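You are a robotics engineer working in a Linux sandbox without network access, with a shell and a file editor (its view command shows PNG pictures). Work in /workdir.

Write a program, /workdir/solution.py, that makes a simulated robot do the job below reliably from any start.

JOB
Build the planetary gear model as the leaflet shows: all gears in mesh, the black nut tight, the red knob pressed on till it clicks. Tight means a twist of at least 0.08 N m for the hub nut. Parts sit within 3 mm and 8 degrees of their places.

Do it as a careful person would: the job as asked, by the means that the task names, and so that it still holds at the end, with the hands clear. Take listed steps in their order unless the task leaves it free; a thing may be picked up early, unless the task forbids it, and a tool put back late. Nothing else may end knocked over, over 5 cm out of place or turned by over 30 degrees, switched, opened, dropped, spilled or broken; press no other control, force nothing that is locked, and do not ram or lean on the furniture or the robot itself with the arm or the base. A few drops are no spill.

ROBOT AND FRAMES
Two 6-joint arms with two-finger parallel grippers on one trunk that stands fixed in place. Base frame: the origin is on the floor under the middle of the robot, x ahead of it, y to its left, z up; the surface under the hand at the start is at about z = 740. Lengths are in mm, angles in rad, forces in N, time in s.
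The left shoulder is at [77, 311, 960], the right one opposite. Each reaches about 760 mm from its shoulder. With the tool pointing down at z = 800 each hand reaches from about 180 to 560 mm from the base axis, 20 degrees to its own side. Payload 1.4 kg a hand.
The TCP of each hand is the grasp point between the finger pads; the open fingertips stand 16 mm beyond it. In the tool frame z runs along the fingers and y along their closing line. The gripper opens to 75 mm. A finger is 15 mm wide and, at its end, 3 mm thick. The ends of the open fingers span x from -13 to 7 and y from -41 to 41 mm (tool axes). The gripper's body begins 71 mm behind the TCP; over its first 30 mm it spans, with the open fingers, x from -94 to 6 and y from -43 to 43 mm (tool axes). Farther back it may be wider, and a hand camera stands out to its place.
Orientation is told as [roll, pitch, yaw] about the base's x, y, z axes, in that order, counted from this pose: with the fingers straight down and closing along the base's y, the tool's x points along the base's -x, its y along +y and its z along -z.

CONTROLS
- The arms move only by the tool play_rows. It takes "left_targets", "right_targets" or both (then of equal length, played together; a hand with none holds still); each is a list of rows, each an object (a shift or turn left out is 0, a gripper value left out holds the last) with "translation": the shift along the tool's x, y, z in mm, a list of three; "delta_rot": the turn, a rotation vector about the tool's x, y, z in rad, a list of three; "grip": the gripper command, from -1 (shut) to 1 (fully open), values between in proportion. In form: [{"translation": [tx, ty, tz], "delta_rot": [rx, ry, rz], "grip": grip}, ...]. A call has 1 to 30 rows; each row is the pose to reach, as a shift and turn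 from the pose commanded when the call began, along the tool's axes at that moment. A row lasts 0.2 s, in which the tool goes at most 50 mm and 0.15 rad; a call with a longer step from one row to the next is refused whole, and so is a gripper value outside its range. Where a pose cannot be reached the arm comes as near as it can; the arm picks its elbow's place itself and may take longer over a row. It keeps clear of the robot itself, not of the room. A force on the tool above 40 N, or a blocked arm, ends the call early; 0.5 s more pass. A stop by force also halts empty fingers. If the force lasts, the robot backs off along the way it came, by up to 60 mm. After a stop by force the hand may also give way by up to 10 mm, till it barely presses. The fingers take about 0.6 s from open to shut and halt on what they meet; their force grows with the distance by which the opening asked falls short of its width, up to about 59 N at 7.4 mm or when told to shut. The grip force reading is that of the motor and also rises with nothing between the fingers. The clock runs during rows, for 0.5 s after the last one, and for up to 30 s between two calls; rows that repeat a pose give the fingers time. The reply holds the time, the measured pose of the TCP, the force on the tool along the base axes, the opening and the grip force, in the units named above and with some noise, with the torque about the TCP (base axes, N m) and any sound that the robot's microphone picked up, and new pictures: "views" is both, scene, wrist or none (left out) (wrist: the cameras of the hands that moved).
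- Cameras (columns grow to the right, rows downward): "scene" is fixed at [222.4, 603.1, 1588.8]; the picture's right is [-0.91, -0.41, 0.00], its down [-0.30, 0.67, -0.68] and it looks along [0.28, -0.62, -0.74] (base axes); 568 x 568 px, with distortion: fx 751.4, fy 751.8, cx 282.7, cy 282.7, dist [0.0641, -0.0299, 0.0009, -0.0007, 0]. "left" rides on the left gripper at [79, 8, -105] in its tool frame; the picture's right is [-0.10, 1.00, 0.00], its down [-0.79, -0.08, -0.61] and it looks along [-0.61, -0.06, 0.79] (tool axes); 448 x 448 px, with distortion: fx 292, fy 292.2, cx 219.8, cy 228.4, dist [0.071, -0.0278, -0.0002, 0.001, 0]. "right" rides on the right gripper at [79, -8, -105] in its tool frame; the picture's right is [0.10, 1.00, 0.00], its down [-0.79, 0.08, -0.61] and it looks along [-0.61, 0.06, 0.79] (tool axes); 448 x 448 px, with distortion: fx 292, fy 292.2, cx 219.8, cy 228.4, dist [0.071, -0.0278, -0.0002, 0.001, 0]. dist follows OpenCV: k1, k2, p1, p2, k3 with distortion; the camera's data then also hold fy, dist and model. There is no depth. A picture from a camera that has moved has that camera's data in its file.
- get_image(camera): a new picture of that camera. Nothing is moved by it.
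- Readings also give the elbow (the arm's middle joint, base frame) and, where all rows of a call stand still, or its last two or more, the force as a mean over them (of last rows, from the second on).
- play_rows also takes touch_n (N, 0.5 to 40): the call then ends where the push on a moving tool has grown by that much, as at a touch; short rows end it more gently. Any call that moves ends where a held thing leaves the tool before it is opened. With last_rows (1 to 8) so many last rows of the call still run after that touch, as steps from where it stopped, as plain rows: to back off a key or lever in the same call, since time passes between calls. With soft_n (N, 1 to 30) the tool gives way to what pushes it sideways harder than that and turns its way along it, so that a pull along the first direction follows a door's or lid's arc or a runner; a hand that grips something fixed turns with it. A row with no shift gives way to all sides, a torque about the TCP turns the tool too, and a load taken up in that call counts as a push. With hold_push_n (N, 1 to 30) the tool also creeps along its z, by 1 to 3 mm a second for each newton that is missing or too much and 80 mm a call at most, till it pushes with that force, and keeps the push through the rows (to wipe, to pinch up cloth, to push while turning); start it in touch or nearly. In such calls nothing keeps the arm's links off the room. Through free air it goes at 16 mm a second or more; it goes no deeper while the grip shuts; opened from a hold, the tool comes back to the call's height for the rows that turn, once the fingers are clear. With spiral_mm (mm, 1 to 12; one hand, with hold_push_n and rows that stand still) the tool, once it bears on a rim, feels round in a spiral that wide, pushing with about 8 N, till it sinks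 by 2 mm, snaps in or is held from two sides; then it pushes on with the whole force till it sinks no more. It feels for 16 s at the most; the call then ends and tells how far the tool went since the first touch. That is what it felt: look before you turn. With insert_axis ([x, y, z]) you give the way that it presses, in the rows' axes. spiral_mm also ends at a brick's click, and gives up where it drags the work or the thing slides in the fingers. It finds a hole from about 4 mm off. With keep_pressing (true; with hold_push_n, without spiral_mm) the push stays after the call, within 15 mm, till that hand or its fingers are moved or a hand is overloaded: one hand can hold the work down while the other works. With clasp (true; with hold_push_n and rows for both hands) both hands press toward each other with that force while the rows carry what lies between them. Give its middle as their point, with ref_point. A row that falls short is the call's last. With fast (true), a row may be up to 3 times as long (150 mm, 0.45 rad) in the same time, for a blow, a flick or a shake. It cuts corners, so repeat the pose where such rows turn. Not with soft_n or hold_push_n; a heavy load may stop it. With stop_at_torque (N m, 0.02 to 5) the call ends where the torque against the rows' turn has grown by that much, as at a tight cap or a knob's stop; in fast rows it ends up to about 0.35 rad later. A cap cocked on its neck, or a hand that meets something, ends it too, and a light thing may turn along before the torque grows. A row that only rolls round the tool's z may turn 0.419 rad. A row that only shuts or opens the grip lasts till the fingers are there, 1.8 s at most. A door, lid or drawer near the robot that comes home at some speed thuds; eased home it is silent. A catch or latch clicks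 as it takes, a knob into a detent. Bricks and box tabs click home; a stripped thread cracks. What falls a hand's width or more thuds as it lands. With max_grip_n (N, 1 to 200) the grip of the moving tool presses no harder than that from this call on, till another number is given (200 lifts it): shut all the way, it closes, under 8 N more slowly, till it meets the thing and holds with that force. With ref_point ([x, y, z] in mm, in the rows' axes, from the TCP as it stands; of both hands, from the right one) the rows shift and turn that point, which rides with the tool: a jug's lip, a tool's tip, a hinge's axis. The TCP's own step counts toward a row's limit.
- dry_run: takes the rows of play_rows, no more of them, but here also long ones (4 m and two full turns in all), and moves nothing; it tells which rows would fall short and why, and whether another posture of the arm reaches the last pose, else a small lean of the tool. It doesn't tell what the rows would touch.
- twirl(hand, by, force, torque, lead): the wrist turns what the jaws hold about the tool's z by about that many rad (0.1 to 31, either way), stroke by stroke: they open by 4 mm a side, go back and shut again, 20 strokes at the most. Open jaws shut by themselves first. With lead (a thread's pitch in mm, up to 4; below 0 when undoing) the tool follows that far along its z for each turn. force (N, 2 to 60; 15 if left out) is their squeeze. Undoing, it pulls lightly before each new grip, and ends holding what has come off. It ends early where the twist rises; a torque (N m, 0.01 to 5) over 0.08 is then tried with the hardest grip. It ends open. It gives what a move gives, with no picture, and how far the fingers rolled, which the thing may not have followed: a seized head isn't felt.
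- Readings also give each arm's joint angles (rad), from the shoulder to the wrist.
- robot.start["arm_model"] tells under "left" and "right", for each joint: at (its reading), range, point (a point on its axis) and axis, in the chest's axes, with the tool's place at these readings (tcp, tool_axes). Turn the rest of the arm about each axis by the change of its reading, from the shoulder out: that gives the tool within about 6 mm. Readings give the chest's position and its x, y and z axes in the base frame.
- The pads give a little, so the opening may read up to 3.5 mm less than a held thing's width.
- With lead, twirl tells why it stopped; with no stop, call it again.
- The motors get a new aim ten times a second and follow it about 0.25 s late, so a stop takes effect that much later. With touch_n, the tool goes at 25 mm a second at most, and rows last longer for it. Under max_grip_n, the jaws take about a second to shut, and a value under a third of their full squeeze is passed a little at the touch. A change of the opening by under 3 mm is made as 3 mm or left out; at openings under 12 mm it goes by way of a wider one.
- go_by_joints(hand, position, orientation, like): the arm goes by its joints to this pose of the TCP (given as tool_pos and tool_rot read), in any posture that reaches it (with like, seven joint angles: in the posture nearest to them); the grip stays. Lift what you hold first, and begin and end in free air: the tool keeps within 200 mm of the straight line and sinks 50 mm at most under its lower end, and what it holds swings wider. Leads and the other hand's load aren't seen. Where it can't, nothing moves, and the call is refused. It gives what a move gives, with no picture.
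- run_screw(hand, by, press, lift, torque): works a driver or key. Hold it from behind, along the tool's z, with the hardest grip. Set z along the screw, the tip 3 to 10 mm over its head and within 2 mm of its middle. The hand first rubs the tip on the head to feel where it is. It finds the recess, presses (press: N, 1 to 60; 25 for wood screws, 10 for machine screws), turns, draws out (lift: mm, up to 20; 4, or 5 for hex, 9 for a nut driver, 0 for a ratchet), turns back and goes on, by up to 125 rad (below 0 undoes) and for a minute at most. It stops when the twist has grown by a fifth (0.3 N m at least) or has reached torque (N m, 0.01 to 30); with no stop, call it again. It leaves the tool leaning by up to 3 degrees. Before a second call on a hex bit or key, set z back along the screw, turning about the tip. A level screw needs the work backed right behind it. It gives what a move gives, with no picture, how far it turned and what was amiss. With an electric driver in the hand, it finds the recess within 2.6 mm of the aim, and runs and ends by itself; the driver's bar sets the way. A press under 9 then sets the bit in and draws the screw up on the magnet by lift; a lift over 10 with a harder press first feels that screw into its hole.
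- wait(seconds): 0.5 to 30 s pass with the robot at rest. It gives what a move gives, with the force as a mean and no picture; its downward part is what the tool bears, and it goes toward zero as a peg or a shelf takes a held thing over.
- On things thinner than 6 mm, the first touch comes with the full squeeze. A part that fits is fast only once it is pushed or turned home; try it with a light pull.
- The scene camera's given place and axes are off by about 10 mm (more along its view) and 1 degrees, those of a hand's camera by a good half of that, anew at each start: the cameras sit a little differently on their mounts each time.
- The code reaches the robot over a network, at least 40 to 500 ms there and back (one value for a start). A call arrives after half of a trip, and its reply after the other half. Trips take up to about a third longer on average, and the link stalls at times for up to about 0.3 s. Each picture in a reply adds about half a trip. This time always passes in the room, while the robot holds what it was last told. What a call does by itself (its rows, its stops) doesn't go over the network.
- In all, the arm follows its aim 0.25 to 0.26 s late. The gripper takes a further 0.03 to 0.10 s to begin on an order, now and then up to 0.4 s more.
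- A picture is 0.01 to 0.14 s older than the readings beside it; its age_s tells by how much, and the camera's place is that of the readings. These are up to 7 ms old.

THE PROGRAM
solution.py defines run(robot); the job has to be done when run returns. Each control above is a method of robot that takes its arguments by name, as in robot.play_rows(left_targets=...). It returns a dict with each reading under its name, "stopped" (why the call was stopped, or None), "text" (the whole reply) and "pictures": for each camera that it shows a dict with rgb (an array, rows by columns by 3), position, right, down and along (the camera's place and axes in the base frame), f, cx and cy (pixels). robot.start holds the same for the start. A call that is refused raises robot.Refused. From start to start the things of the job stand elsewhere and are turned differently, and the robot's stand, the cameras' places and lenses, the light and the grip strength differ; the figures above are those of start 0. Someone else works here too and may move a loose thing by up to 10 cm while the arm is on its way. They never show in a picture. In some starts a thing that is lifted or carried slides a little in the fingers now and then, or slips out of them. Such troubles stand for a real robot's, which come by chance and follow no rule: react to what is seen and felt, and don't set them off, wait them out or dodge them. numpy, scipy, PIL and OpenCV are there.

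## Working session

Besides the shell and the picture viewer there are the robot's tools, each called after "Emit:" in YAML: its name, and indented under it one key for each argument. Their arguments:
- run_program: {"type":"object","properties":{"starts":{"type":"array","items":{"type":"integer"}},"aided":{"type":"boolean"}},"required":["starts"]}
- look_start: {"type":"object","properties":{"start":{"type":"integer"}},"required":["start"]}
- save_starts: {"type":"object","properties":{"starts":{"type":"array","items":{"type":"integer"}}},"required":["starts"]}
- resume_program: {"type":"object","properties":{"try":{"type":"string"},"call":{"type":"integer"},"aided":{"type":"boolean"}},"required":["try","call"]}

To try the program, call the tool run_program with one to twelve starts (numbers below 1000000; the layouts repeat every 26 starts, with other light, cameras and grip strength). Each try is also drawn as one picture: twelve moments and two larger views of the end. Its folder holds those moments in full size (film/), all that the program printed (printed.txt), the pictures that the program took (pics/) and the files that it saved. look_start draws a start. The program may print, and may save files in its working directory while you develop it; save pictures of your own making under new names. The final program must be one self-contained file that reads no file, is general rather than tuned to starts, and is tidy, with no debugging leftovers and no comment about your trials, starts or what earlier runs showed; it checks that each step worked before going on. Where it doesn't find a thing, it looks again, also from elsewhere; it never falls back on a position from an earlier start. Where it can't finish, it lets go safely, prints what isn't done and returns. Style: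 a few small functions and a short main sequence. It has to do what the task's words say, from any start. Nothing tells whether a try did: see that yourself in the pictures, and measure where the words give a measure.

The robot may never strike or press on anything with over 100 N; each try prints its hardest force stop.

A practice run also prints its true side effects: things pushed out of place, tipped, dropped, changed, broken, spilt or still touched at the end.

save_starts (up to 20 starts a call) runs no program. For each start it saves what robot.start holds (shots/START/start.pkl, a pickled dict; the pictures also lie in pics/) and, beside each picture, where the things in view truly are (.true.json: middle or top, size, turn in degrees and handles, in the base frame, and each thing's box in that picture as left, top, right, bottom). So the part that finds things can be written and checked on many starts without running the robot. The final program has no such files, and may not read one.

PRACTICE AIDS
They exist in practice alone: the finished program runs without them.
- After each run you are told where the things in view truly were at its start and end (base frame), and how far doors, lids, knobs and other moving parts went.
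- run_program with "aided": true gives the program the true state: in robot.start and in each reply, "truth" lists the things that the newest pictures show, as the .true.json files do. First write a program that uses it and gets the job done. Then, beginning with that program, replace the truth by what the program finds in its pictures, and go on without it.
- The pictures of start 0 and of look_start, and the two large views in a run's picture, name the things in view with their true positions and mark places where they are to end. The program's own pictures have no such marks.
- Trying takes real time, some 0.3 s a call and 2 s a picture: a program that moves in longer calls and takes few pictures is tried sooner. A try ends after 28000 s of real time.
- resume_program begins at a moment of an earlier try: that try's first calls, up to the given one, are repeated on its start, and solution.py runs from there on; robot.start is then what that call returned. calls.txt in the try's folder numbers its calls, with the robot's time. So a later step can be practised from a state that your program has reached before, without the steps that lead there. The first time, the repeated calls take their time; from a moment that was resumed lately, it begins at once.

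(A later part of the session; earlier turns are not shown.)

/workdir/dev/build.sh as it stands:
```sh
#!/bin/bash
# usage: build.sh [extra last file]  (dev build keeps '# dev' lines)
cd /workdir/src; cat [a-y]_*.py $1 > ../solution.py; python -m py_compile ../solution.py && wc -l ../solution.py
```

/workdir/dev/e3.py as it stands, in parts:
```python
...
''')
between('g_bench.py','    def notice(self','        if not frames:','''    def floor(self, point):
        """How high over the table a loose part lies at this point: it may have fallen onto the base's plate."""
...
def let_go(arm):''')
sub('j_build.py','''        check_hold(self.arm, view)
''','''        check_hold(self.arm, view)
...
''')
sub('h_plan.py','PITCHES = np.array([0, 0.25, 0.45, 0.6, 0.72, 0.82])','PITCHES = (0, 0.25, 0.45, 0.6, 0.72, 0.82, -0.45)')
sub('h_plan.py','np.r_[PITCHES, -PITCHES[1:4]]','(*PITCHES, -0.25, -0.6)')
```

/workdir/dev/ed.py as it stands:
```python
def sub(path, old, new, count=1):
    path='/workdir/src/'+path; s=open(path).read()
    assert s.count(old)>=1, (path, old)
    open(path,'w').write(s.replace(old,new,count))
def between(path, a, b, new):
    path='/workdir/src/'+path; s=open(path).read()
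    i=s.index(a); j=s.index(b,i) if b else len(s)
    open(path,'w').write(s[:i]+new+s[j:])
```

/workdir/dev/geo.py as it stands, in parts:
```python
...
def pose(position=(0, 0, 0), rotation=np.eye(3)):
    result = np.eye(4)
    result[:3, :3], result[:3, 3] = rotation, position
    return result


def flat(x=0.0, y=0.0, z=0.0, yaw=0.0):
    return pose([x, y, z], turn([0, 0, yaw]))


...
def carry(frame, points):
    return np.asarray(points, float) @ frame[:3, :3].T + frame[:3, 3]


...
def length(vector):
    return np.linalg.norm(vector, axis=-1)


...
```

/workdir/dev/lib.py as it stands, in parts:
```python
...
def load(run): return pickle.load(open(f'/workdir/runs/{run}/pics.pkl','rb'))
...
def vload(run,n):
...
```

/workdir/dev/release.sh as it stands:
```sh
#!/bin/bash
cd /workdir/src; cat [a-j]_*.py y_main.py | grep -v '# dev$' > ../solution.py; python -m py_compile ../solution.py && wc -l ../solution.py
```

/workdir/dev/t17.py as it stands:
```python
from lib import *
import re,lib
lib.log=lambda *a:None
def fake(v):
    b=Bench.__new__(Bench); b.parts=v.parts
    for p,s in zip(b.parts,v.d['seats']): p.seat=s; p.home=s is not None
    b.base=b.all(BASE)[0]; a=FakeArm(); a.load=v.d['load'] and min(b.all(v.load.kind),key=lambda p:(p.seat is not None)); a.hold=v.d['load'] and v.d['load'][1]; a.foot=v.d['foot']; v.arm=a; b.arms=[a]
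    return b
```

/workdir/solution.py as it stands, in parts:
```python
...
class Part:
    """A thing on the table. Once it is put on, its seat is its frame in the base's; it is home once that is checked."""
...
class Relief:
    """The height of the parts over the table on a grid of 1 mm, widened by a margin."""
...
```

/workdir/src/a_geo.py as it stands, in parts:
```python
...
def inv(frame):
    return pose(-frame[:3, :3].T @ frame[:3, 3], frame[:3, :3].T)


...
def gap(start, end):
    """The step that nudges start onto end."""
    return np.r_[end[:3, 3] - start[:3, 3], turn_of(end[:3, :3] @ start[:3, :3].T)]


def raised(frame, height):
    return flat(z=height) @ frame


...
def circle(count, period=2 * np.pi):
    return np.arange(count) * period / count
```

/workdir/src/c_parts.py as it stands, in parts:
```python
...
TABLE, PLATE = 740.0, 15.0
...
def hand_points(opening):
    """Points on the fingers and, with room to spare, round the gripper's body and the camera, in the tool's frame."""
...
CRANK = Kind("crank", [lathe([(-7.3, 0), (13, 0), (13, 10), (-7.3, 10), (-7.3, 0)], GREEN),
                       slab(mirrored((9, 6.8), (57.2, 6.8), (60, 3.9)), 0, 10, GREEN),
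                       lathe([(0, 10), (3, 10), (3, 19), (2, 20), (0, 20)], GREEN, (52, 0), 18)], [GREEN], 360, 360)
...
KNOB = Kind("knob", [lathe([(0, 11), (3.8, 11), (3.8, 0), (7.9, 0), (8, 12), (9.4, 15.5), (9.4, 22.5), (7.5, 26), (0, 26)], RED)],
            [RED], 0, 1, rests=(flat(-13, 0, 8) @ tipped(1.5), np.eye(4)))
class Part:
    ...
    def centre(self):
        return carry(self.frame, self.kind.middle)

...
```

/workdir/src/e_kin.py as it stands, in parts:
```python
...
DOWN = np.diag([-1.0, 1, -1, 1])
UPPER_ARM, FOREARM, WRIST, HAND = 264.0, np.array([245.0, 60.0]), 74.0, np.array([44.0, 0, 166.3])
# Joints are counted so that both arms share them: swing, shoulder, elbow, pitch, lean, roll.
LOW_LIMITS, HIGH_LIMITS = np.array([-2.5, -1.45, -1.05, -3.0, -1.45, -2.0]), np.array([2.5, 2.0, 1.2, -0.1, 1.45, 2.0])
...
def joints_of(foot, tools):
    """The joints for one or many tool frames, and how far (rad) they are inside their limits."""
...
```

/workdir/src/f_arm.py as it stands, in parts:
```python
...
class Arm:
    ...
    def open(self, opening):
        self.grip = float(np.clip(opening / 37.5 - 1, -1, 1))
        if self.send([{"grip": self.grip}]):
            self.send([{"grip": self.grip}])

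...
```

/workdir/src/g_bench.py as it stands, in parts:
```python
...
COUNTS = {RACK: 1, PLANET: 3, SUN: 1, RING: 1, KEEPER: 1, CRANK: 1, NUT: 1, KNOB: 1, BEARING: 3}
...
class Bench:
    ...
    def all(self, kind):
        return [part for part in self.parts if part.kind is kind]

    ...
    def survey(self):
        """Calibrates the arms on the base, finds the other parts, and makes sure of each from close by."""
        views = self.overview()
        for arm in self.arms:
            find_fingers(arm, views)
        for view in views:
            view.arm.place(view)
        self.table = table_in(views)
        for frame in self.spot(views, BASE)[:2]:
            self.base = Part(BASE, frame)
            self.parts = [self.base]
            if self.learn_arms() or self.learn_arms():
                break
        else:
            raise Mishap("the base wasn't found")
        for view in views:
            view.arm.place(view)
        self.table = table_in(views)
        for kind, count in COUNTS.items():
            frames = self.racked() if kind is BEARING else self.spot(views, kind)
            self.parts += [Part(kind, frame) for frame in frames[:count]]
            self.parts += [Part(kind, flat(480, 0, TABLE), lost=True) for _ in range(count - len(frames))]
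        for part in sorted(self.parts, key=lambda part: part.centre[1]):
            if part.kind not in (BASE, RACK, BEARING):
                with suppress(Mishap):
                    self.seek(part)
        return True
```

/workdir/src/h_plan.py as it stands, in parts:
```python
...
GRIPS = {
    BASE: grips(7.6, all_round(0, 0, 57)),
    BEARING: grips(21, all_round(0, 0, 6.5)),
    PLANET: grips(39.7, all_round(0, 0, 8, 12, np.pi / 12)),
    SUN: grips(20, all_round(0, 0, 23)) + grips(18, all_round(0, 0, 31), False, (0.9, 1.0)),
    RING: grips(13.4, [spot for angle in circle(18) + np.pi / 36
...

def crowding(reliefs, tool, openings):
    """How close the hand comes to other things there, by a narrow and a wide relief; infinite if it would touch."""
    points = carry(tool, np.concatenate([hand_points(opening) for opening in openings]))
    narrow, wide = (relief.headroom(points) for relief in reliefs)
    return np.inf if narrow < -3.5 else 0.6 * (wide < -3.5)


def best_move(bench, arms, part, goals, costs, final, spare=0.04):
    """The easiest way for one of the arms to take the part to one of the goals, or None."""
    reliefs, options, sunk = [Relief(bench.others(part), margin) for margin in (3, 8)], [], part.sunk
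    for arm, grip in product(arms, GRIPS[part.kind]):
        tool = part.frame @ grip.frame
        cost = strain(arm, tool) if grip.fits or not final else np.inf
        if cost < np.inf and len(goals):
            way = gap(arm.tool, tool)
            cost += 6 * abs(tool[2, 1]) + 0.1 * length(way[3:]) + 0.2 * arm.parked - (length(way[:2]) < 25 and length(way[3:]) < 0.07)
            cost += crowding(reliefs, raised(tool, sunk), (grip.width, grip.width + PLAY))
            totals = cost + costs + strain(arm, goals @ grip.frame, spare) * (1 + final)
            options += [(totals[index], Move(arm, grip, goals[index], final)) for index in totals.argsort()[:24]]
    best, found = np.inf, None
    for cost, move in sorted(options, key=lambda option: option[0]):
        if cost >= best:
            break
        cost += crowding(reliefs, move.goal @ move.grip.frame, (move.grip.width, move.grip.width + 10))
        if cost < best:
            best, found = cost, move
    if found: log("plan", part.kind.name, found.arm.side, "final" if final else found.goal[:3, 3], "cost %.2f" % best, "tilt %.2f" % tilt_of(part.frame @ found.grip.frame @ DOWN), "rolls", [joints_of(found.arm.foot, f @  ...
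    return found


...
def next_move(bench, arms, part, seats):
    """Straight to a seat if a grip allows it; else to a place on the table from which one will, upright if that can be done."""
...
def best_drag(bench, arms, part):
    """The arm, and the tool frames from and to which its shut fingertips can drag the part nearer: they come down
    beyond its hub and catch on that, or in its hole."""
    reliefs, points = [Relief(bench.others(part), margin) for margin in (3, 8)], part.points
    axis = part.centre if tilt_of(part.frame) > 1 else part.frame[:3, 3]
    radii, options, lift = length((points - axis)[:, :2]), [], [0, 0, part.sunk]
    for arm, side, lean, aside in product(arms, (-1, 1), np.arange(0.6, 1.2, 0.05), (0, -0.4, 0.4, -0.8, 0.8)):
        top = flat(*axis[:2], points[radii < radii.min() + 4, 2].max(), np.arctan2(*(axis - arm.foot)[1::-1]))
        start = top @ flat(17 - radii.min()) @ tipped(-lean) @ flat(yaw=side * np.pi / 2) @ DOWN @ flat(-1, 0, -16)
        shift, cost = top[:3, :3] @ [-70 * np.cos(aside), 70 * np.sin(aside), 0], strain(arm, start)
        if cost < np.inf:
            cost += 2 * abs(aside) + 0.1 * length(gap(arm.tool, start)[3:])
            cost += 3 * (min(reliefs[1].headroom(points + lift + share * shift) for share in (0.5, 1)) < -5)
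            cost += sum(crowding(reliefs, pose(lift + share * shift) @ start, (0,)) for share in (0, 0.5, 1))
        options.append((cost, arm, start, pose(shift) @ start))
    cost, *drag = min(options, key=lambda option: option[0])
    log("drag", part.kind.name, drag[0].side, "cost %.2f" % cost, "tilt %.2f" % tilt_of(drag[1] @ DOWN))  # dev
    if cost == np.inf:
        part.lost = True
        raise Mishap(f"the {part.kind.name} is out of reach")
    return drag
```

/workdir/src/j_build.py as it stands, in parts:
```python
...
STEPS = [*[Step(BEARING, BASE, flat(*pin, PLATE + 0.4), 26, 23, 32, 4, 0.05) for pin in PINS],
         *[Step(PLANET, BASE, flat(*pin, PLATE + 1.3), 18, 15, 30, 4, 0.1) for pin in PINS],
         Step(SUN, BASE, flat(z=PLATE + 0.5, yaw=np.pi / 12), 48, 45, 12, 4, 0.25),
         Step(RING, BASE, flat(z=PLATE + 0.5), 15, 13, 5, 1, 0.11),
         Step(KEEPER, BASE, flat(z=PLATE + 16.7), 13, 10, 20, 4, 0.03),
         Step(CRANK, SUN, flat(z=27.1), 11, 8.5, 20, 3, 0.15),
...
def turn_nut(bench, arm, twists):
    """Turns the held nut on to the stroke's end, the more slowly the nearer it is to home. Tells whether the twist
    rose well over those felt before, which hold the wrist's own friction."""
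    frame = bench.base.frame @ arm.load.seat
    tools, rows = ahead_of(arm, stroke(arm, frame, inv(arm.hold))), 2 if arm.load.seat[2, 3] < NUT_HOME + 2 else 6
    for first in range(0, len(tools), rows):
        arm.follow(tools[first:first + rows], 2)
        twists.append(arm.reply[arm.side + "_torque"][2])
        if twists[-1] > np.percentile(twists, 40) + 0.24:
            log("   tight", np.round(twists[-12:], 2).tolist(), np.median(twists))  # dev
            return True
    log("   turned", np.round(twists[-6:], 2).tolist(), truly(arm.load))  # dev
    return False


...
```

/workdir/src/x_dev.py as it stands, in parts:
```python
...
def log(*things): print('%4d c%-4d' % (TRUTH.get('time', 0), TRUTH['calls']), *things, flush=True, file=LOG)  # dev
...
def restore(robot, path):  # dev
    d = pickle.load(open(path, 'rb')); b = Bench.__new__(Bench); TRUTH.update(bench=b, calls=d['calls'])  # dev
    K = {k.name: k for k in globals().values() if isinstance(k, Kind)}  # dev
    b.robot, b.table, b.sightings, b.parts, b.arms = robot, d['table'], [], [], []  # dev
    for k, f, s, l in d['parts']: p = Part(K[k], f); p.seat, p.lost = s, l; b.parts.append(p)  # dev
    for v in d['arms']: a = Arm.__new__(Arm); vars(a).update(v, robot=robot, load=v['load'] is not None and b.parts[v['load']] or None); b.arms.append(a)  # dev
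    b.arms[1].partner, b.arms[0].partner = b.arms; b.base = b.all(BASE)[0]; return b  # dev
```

View /workdir/view/a.png

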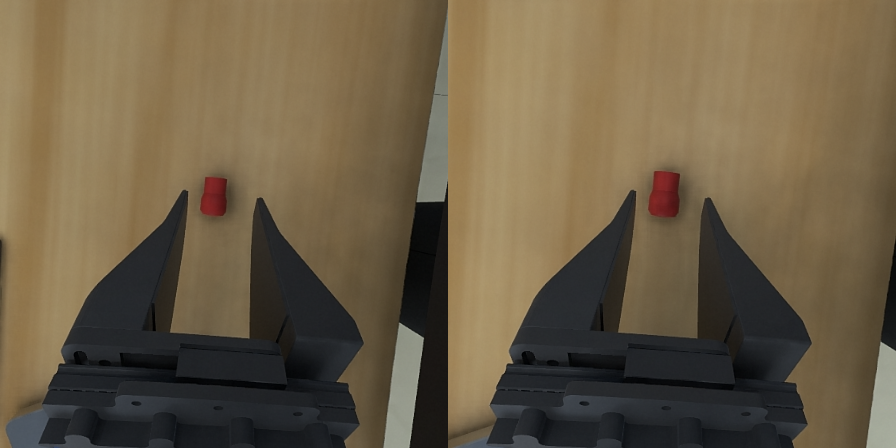

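```bash
cd /workdir/dev; cat > t31.py <<'E'
from t17 import *
v=vload('035_start94',192); b=fake(v)
knob=b.all(KNOB)[0]
g=min(GRIPS[KNOB],key=lambda g:length(gap(knob.frame@g.frame,v.tool)[3:]))
tool=raised(knob.frame@g.frame,5.5); print(tool[:3,3],joints_of(v.d['foot'],tool))
for p in b.parts:
    q=carry(inv(tool),p.points); q=q[np.abs(q[:,1])<60]
    if len(q) and p.kind is not KNOB:
        print(p.kind.name,p.centre.round(),[q[i].round().tolist() for i in (q[:,0].argmax(),(q[:,0]-q[:,2]).argmax())])
print('table at tool z=-71,-100,-130:',[((TABLE-tool[2,3]-tool[2,2]*z)/tool[2,0]).round() for z in(-71,-100,-130)])
E
DEVLIB=1 python t31.py; grep -h "leant" /workdir/runs/*/log.txt /workdir/runs/*/printed.txt | sort | uniq -c | head; python - <<'E'
from PIL import Image
import glob
ims=[Image.open(f) for f in ['/workdir/runs/035_start94/film/%s'%n for n in ('00_0s.png','02_94s.png','06_571s.png','10_1410s.png')]]
print(ims[0].size)
w,h=ims[0].size
W=Image.new('RGB',(2*w,2*h))
for i,im in enumerate(ims): W.paste(im,((i%2)*w,(i//2)*h))
W.save('/workdir/view/a.png')
E
```

```text
[289.16 -49.69 765.51] (array([ 1.05,  1.13, -0.37, -0.25, -0.28,  0.45]), 0.14693706802838288)
base [326. 152. 772.] [[-95.0, -3.0, -49.0], [-144.0, -38.0, -141.0]]
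planet [362. 148. 764.] [[-155.0, -55.0, -108.0], [-155.0, -55.0, -108.0]]
planet [312. 185. 764.] [[-176.0, -21.0, -121.0], [-176.0, -21.0, -121.0]]
planet [304. 123. 764.] [[-125.0, -13.0, -88.0], [-125.0, -13.0, -88.0]]
sun [326. 152. 773.] [[-148.0, -34.0, -129.0], [-148.0, -34.0, -129.0]]
ring [326. 152. 762.] [[-111.0, -36.0, -79.0], [-111.0, -36.0, -79.0]]
keeper [326. 152. 775.] [[-115.0, -5.0, -93.0], [-115.0, -5.0, -93.0]]
crank [317. 130. 791.] [[-106.0, -19.0, -111.0], [-106.0, -19.0, -113.0]]
nut [326. 152. 799.] [[-133.0, -38.0, -138.0], [-133.0, -38.0, -138.0]]
bearing [312. 185. 758.] [[-189.0, -24.0, -120.0], [-189.0, -24.0, -120.0]]
bearing [304. 123. 758.] [[-137.0, -17.0, -86.0], [-137.0, -17.0, -86.0]]
table at tool z=-71,-100,-130: [-153.0, -197.0, -242.0]
      1 1546 c775     robot: ['the right forearm leant on something, up to 5 N']
      1 1549 c776     robot: ['the right forearm leant on something, up to 5 N']
      1 1552 c777     robot: ['the right forearm leant on something, up to 6 N']
      1 1553 c778     robot: ['the right forearm leant on something, up to 5 N']
      1 1555 c779     robot: ['the right forearm leant on something, up to 5 N']
(640, 400)
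```

View /workdir/view/a.png

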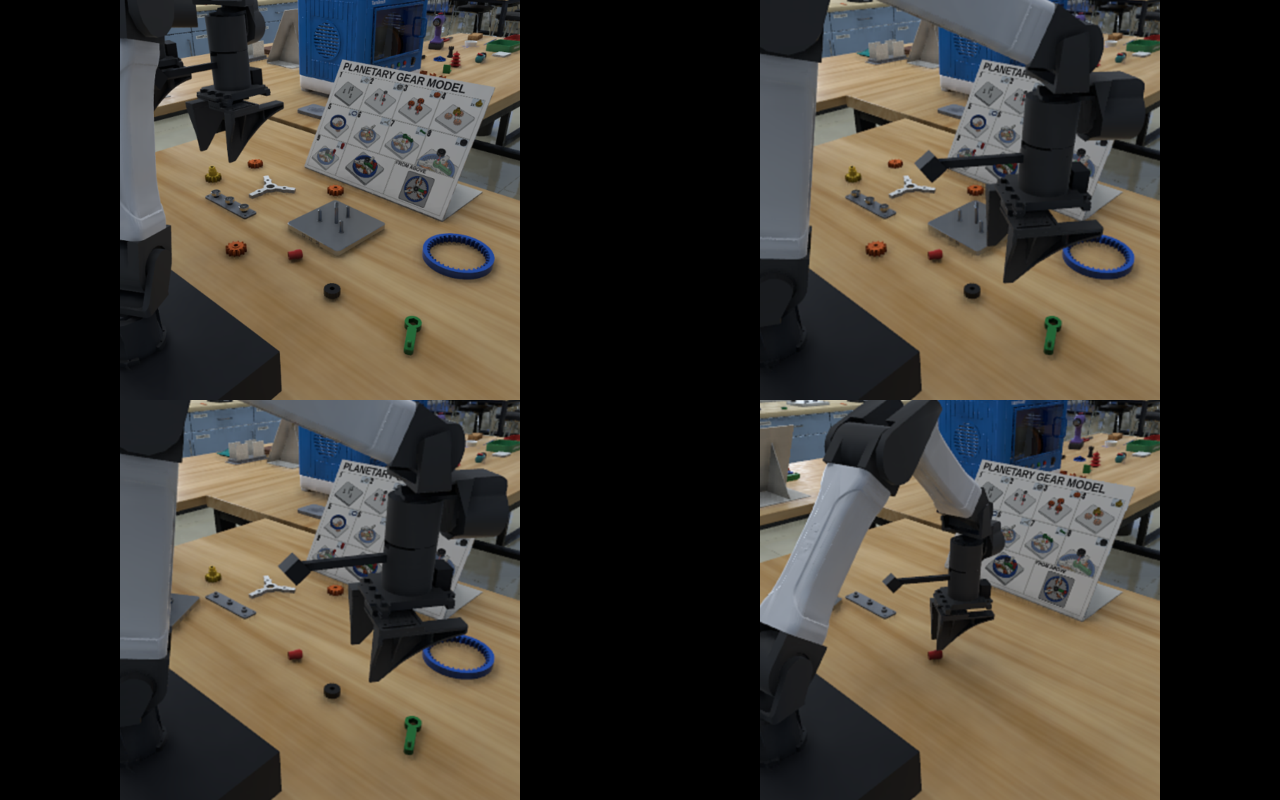

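```bash
cd /workdir/dev; python - <<'E'
from ed import *
sub('h_plan.py','''def crowding(reliefs, tool, openings):
    """How close the hand comes to other things there, by a narrow and a wide relief; infinite if it would touch."""
    points = carry(tool, np.concatenate([hand_points(opening) for opening in openings]))
''','''def crowding(reliefs, arm, tool, openings):
    """How close the hand and wrist come to other things there, by a narrow and a wide relief; infinite if they would touch."""
    wrist = tool @ flat(*-HAND) @ DOWN @ flat(yaw=-joints_of(arm.foot, tool)[0][5])
    points = np.concatenate([carry(wrist, MOTOR)] + [carry(tool, hand_points(opening)) for opening in openings])
''')
sub('h_plan.py','crowding(reliefs, raised(tool','crowding(reliefs, arm, raised(tool')
sub('h_plan.py','crowding(reliefs, move.goal','crowding(reliefs, move.arm, move.goal')
sub('h_plan.py','crowding(reliefs, pose(lift','crowding(reliefs, arm, pose(lift')
sub('e_kin.py','''# Joints are counted''','''MOTOR = list(product(range(45, 106, 10), range(-30, 31, 10), [-36]))  # points under the motor that stands out of the wrist
# Joints are counted''')
E
./build.sh; cat tp.py; cat > t32.py <<'E'
from lib import *
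import lib,glob,re,time
lib.log=lambda *a:print('   ',*a)
for run,c in (('035_start94',701),('035_start94',723),('035_start94',761)):
    b=restore(None,'/workdir/runs/%s/c%04d.pkl'%(run,c))
    k=b.all(KNOB)[0]; seats=b.all(CRANK)[0].frame@STEPS[-1].seat@np.array([flat(yaw=y) for y in circle(24)])
    t=time.time(); m=next_move(b,b.arms,k,seats); print(run,c,bool(m),time.time()-t)
for d in sorted(glob.glob('/workdir/runs/03[45]_start*')):
    L=open(d+'/log.txt').read()
    for c,old in re.findall(r'c(\d+) +checkpoint knob\n(?:.*\n)*?.*(plan knob.*)',L)[:-1]:
        b=restore(None,d+'/c%04d.pkl'%int(c)); k=b.all(KNOB)[0]; seats=b.all(CRANK)[0].frame@STEPS[-1].seat@np.array([flat(yaw=y) for y in circle(24)])
        out=[]; lib.log=lambda *a:out.append(' '.join(map(str,a))); next_move(b,b.arms,k,seats)
        if not out or out[-1].split('cost')[0]!=old.split('cost')[0]: print(d[-2:],c,old,'|',out)
E
DEVLIB=1 python t32.py
```

```text
1764 ../solution.py
import sys,json; sys.path.insert(0,'dev')
from lib import *
import lib
quiet=len(sys.argv)<2
if quiet: lib.log=lambda *a:None
NAMES={'gear base':BASE,'ball bearing':BEARING,'planet gear':PLANET,'sun gear':SUN,'ring gear':RING,'three-armed keeper':KEEPER,'crank arm':CRANK,'hub nut':NUT,'crank knob':KNOB}
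class R: pass
def layout(n,rng=None):
    T={}
    for f in glob.glob(f'/workdir/shots/{n}/pics/*.true.json'):
        d=json.load(open(f)); d=d if isinstance(d,list) else d.get('things',d)
        for t in d: T[(t['name'],tuple(t['centre']))]=t
    r=R(); r.start=pickle.load(open(f'/workdir/shots/{n}/start.pkl','rb'))
    b=Bench(r); b.table=np.zeros(Relief.SHAPE,np.uint8); b.table[90:,150:1220]=1
    for t in T.values():
        k=NAMES.get(t['name'])
        if k is None: continue
        c=np.array(t['centre']); yaw=np.radians(t['yaw']) if rng is None else rng.uniform(0,6.3)
        f=flat(yaw=yaw)@k.rests[0]; f=flat(*(c-carry(f,k.middle))[:2],t['foot_top_z'][0] if k is BEARING else TABLE)@f
        if k is BEARING and t['tilt']>5: f[2,3]=748.5
        b.parts.append(Part(k,f))
    b.base=b.all(BASE)[0]
    return b
for n in ([int(a) for a in sys.argv[1:]] or range(26)):
  for rng in None,np.random.default_rng(n):
    b=layout(n,rng); out=['%s'%b.base.centre[:2].round()]; t=time.time()
    try:
        if not builders(b):
            m=next_move(b,b.arms,b.base,[]); b.set_base(m.goal); out.append('base->%s'%m.goal[:2,3].round())
        out.append('/'.join(a.side[0] for a in builders(b)))
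        for st in STEPS:
            loose=[p for p in b.all(st.kind) if p.seat is None]
            if not loose: out.append('(%s missing)'%st.kind.name); 
            if not loose and st.kind in(SUN,CRANK): break
            if not loose: continue
            p=min(loose,key=lambda p:length(p.centre-b.base.centre)); w=st.kind.name[:2]+':'
            for k in range(5):
                m=next_move(b,b.arms,p,b.all(st.host)[0].frame@st.seat@np.array([flat(yaw=y) for y in circle({KEEPER:3,CRANK:6}.get(st.kind,24))]))
                if not m:
                    a,f,g=best_drag(b,b.arms,p); p.frame=g@inv(f)@p.frame; w+='drag%d'%(10*tilt_of(f@DOWN)+.5); continue
                w+=m.arm.side[0].upper()+'%d'%(10*tilt_of(p.frame@m.grip.frame@DOWN)+.5)+('' if p.kind is not KNOB else '>%d'%(10*tilt_of(m.goal@m.grip.frame@DOWN)+.5))
                p.frame=m.goal if tilt_of(m.goal)>1 or m.final else flat(*m.goal[:2,3],TABLE,yaw_of(m.goal))
                if m.final: p.seat=inv(b.base.frame)@m.goal; break
            else: w+='LOOP'
            out.append(w)
    except Exception as e: out.append('FAIL %s at %s'%(e,p.centre))
    print(n,' '.join(out),'%.0fs'%(time.time()-t),flush=True)
    plan knob right [290. -73. 748.] cost 6.48 tilt 0.06 rolls [-0.7, 0.7]
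035_start94 701 True 0.4256863594055176
    plan knob right [356.5  -31.26 748.  ] cost 5.40 tilt 0.00 rolls [0.7, 1.2]
035_start94 723 True 0.43216729164123535
    plan knob right [356.5  -31.26 748.  ] cost 5.44 tilt 0.00 rolls [0.6, 1.2]
035_start94 761 True 0.4245748519897461
79 750 plan knob right [ 416.5 -388.7  748. ] cost 6.25 tilt 0.05 rolls [-1.0, -1.7] | ['plan knob right [ 416.5  -388.74  748.  ] cost 6.45 tilt 0.05 rolls [-1.0, -1.7]']
83 693 plan knob right [421.3 -73.5 748. ] cost 6.96 tilt 0.27 rolls [-0.6, 1.5] | ['plan knob right [323.5  -48.74 748.  ] cost 6.96 tilt 0.17 rolls [0.9, -1.8]']
86 725 plan knob right [316.5 -31.3 748. ] cost 6.00 tilt 0.01 rolls [-0.6, 1.2] | ['plan knob right [316.5  -31.26 748.  ] cost 6.00 tilt 0.01 rolls [-0.6, 1.2]']
89 728 plan knob right [316.5 -11.3 748. ] cost 6.02 tilt 0.07 rolls [0.3, 1.1] | ['plan knob right [316.5  -11.26 748.  ] cost 6.02 tilt 0.07 rolls [0.3, 1.1]']
90 692 plan knob left [401.3  53.5 748. ] cost 5.71 tilt 0.08 rolls [-1.7, 0.1] | ['plan knob left [401.26  53.5  748.  ] cost 5.56 tilt 0.08 rolls [-1.7, 0.1]']
93 748 plan knob left [396.5 471.3 748. ] cost 5.73 tilt 0.00 rolls [-0.5, 0.5] | ['plan knob left [396.5  471.26 748.  ] cost 6.07 tilt 0.00 rolls [-0.5, 0.5]']
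94 723 plan knob right [350. -20. 740.] cost 5.77 tilt 0.60 rolls [0.4, 0.8] | ['plan knob right [356.5  -31.26 748.  ] cost 5.40 tilt 0.00 rolls [0.7, 1.2]']
94 735 plan knob right [290. -73. 748.] cost 6.87 tilt 0.07 rolls [0.3, 0.7] | ['plan knob left [416.5  371.26 748.  ] cost 5.80 tilt 0.00 rolls [-0.5, 0.8]']
94 761 plan knob right [350. -20. 740.] cost 5.81 tilt 0.60 rolls [0.4, 0.8] | ['plan knob right [356.5  -31.26 748.  ] cost 5.44 tilt 0.00 rolls [0.6, 1.2]']
95 766 plan knob right [ 381.3 -433.5  748. ] cost 5.55 tilt 0.05 rolls [0.2, -0.5] | ['plan knob right [ 421.26 -466.5   748.  ] cost 5.60 tilt 0.05 rolls [1.7, -0.1]']
99 766 plan knob right [ 381.3 -393.5  748. ] cost 7.79 tilt 0.60 rolls [-0.5, -0.8] | ['plan knob right [ 381.26 -393.5   748.  ] cost 7.96 tilt 0.60 rolls [-0.5, -0.8]']
```

```bash
cd /workdir; DEVLIB=1 timeout 570 python dev/tp.py > /tmp/tp.txt 2>&1; grep -c . /tmp/tp.txt; grep -E "FAIL|LOOP" /tmp/tp.txt; grep -o "kn:[^ ]*" /tmp/tp.txt | awk '{n=gsub(/>/,">"); c[n]++} END{for(k in c) print k, c[k]}'; grep -o "drag[0-9]*" /tmp/tp.txt | sort | uniq -c
```

```text
52
2 34
3 15
4 3
      8 drag10
      1 drag8
      4 drag9
```

```bash
cd /workdir/dev; python - <<'E'
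from ed import *
sub('g_bench.py','''        for kind, count in COUNTS.items():
''','''        middle = flat(*np.argwhere(self.table).mean(0) + Relief.CORNER, TABLE)  # where the search for an unseen part begins
        for kind, count in COUNTS.items():
''')
sub('g_bench.py','Part(kind, flat(480, 0, TABLE), lost=True)','Part(kind, middle, lost=True)')
sub('j_build.py','''        if twists[-1] > np.percentile(twists, 40) + 0.24:
''','''        rise = twists[-1] - np.percentile(twists, 40)
        if rise > 0.24:
            print(f"The twist on the nut has risen by {rise:.2f} N m.")
''')
E
./build.sh; DEVLIB=1 python - <<'E'
from lib import *
import glob
for d in sorted(glob.glob('/workdir/runs/035*'))[:5]:
    c=pickle.load(open(sorted(glob.glob(d+'/c*.pkl'))[-1],'rb')); print(np.argwhere(c['table']).mean(0)+Relief.CORNER)
E
./release.sh; cd ..; grep -n "#" solution.py | grep -v "# ----" | cut -c1-170; grep -nE "open\(|pickle|import os" solution.py | grep -v "arm.open\|def open"; python - <<'E'
import re
s=open('/workdir/solution.py').read(); print(len(re.findall(r'\n\n\n\n',s)), len(re.findall(r' +\n',s)), len(s))
E
rm -f runs/034*/v*.pkl
```

```text
1767 ../solution.py
[502.27 -49.65]
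[ 496.3  -106.06]
[499.4    3.92]
[496.22 -32.43]
[496.64 -32.75]
1693 ../solution.py
162:# A finger's sections in the tool's frame: z, back, front, and its inner and outer face beyond half the opening.
165:PAD = np.array([-1.0, 0, 9.5])  # the middle of the round fingertip
294:# Colours as log(red / green), log(blue / green) and log brightness, each less that of the table's wood.
299:# MAY_LOOK[paint, colour]: how well a colour seen in a picture suits a paint in light, shade or mirror.
303:WIDE = (6, 4, 2, 1, 0.7)  # pixels within which an edge is looked for, round by round
304:FOUND, FAINT = 0.36, 0.3  # the share of its edges that a part shows when it is found for sure, and at the least
523:MOTOR = list(product(range(45, 106, 10), range(-30, 31, 10), [-36]))  # points under the motor that stands out of the wrist
524:# Joints are counted so that both arms share them: swing, shoulder, elbow, pitch, lean, roll.
572:FRICTION = np.array([8.5, 26, 18, 15, 15, 14]) / 1000  # rad by which a joint trails its command
573:BACKLASH = np.array([3.1, 1.7, 0.5, 0.4, 1.7, 1.9]) / 1000  # rad by which it trails its own reading
574:RUN_UP = np.array([8, 20, 15, 20, 14, 14]) / 1000  # rad that it needs to settle into sliding one way
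575:STIFFNESS = np.array([80, 80, 80, 10, 10, 10]) * 1000.0  # N mm per rad
753:LYING = [4, 4, 3, 0.012, 0.012, 0.15]  # the doubt about a part that lies on the table
754:ARM_DOUBT = np.r_[0.007, 0.006, 0.006, 0.045, 0.035, 0.045, [0.5] * 3, [0.007] * 3, 3, 3, 2]  # that about an arm's errors
755:REACH = 790  # mm from an arm's foot within which its fingertips get at a thing
1106:        middle = flat(*np.argwhere(self.table).mean(0) + Relief.CORNER, TABLE)  # where the search for an unseen part begins
1120:Grip = namedtuple("Grip", "frame width fits")  # the tool's frame in the part's; whether it will do for building in
1123:PLAY = 16  # mm by which the fingers open wider than the part
1137:RIGHTING = grips(18.8, [(6, 0, 9.4, np.pi)], False, [0.72], LAID)[0]  # a grip by which the lying knob can be stood up
1412:# A step of the leaflet: the part; what it goes on, and its seat in that thing's frame; the heights over the seat at which
1413:# it meets that thing and is guided by it; the hardest push (N); and the circling (mm) and twist (rad) that help it in.
1423:NUT_HOME = PLATE + 37  # the height of the tight nut; its step's seat is where the thread begins
1440:        self.leeway = 1.5  # mm that the part may stand proud; more once pressing again hasn't helped
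0 0 87357
```

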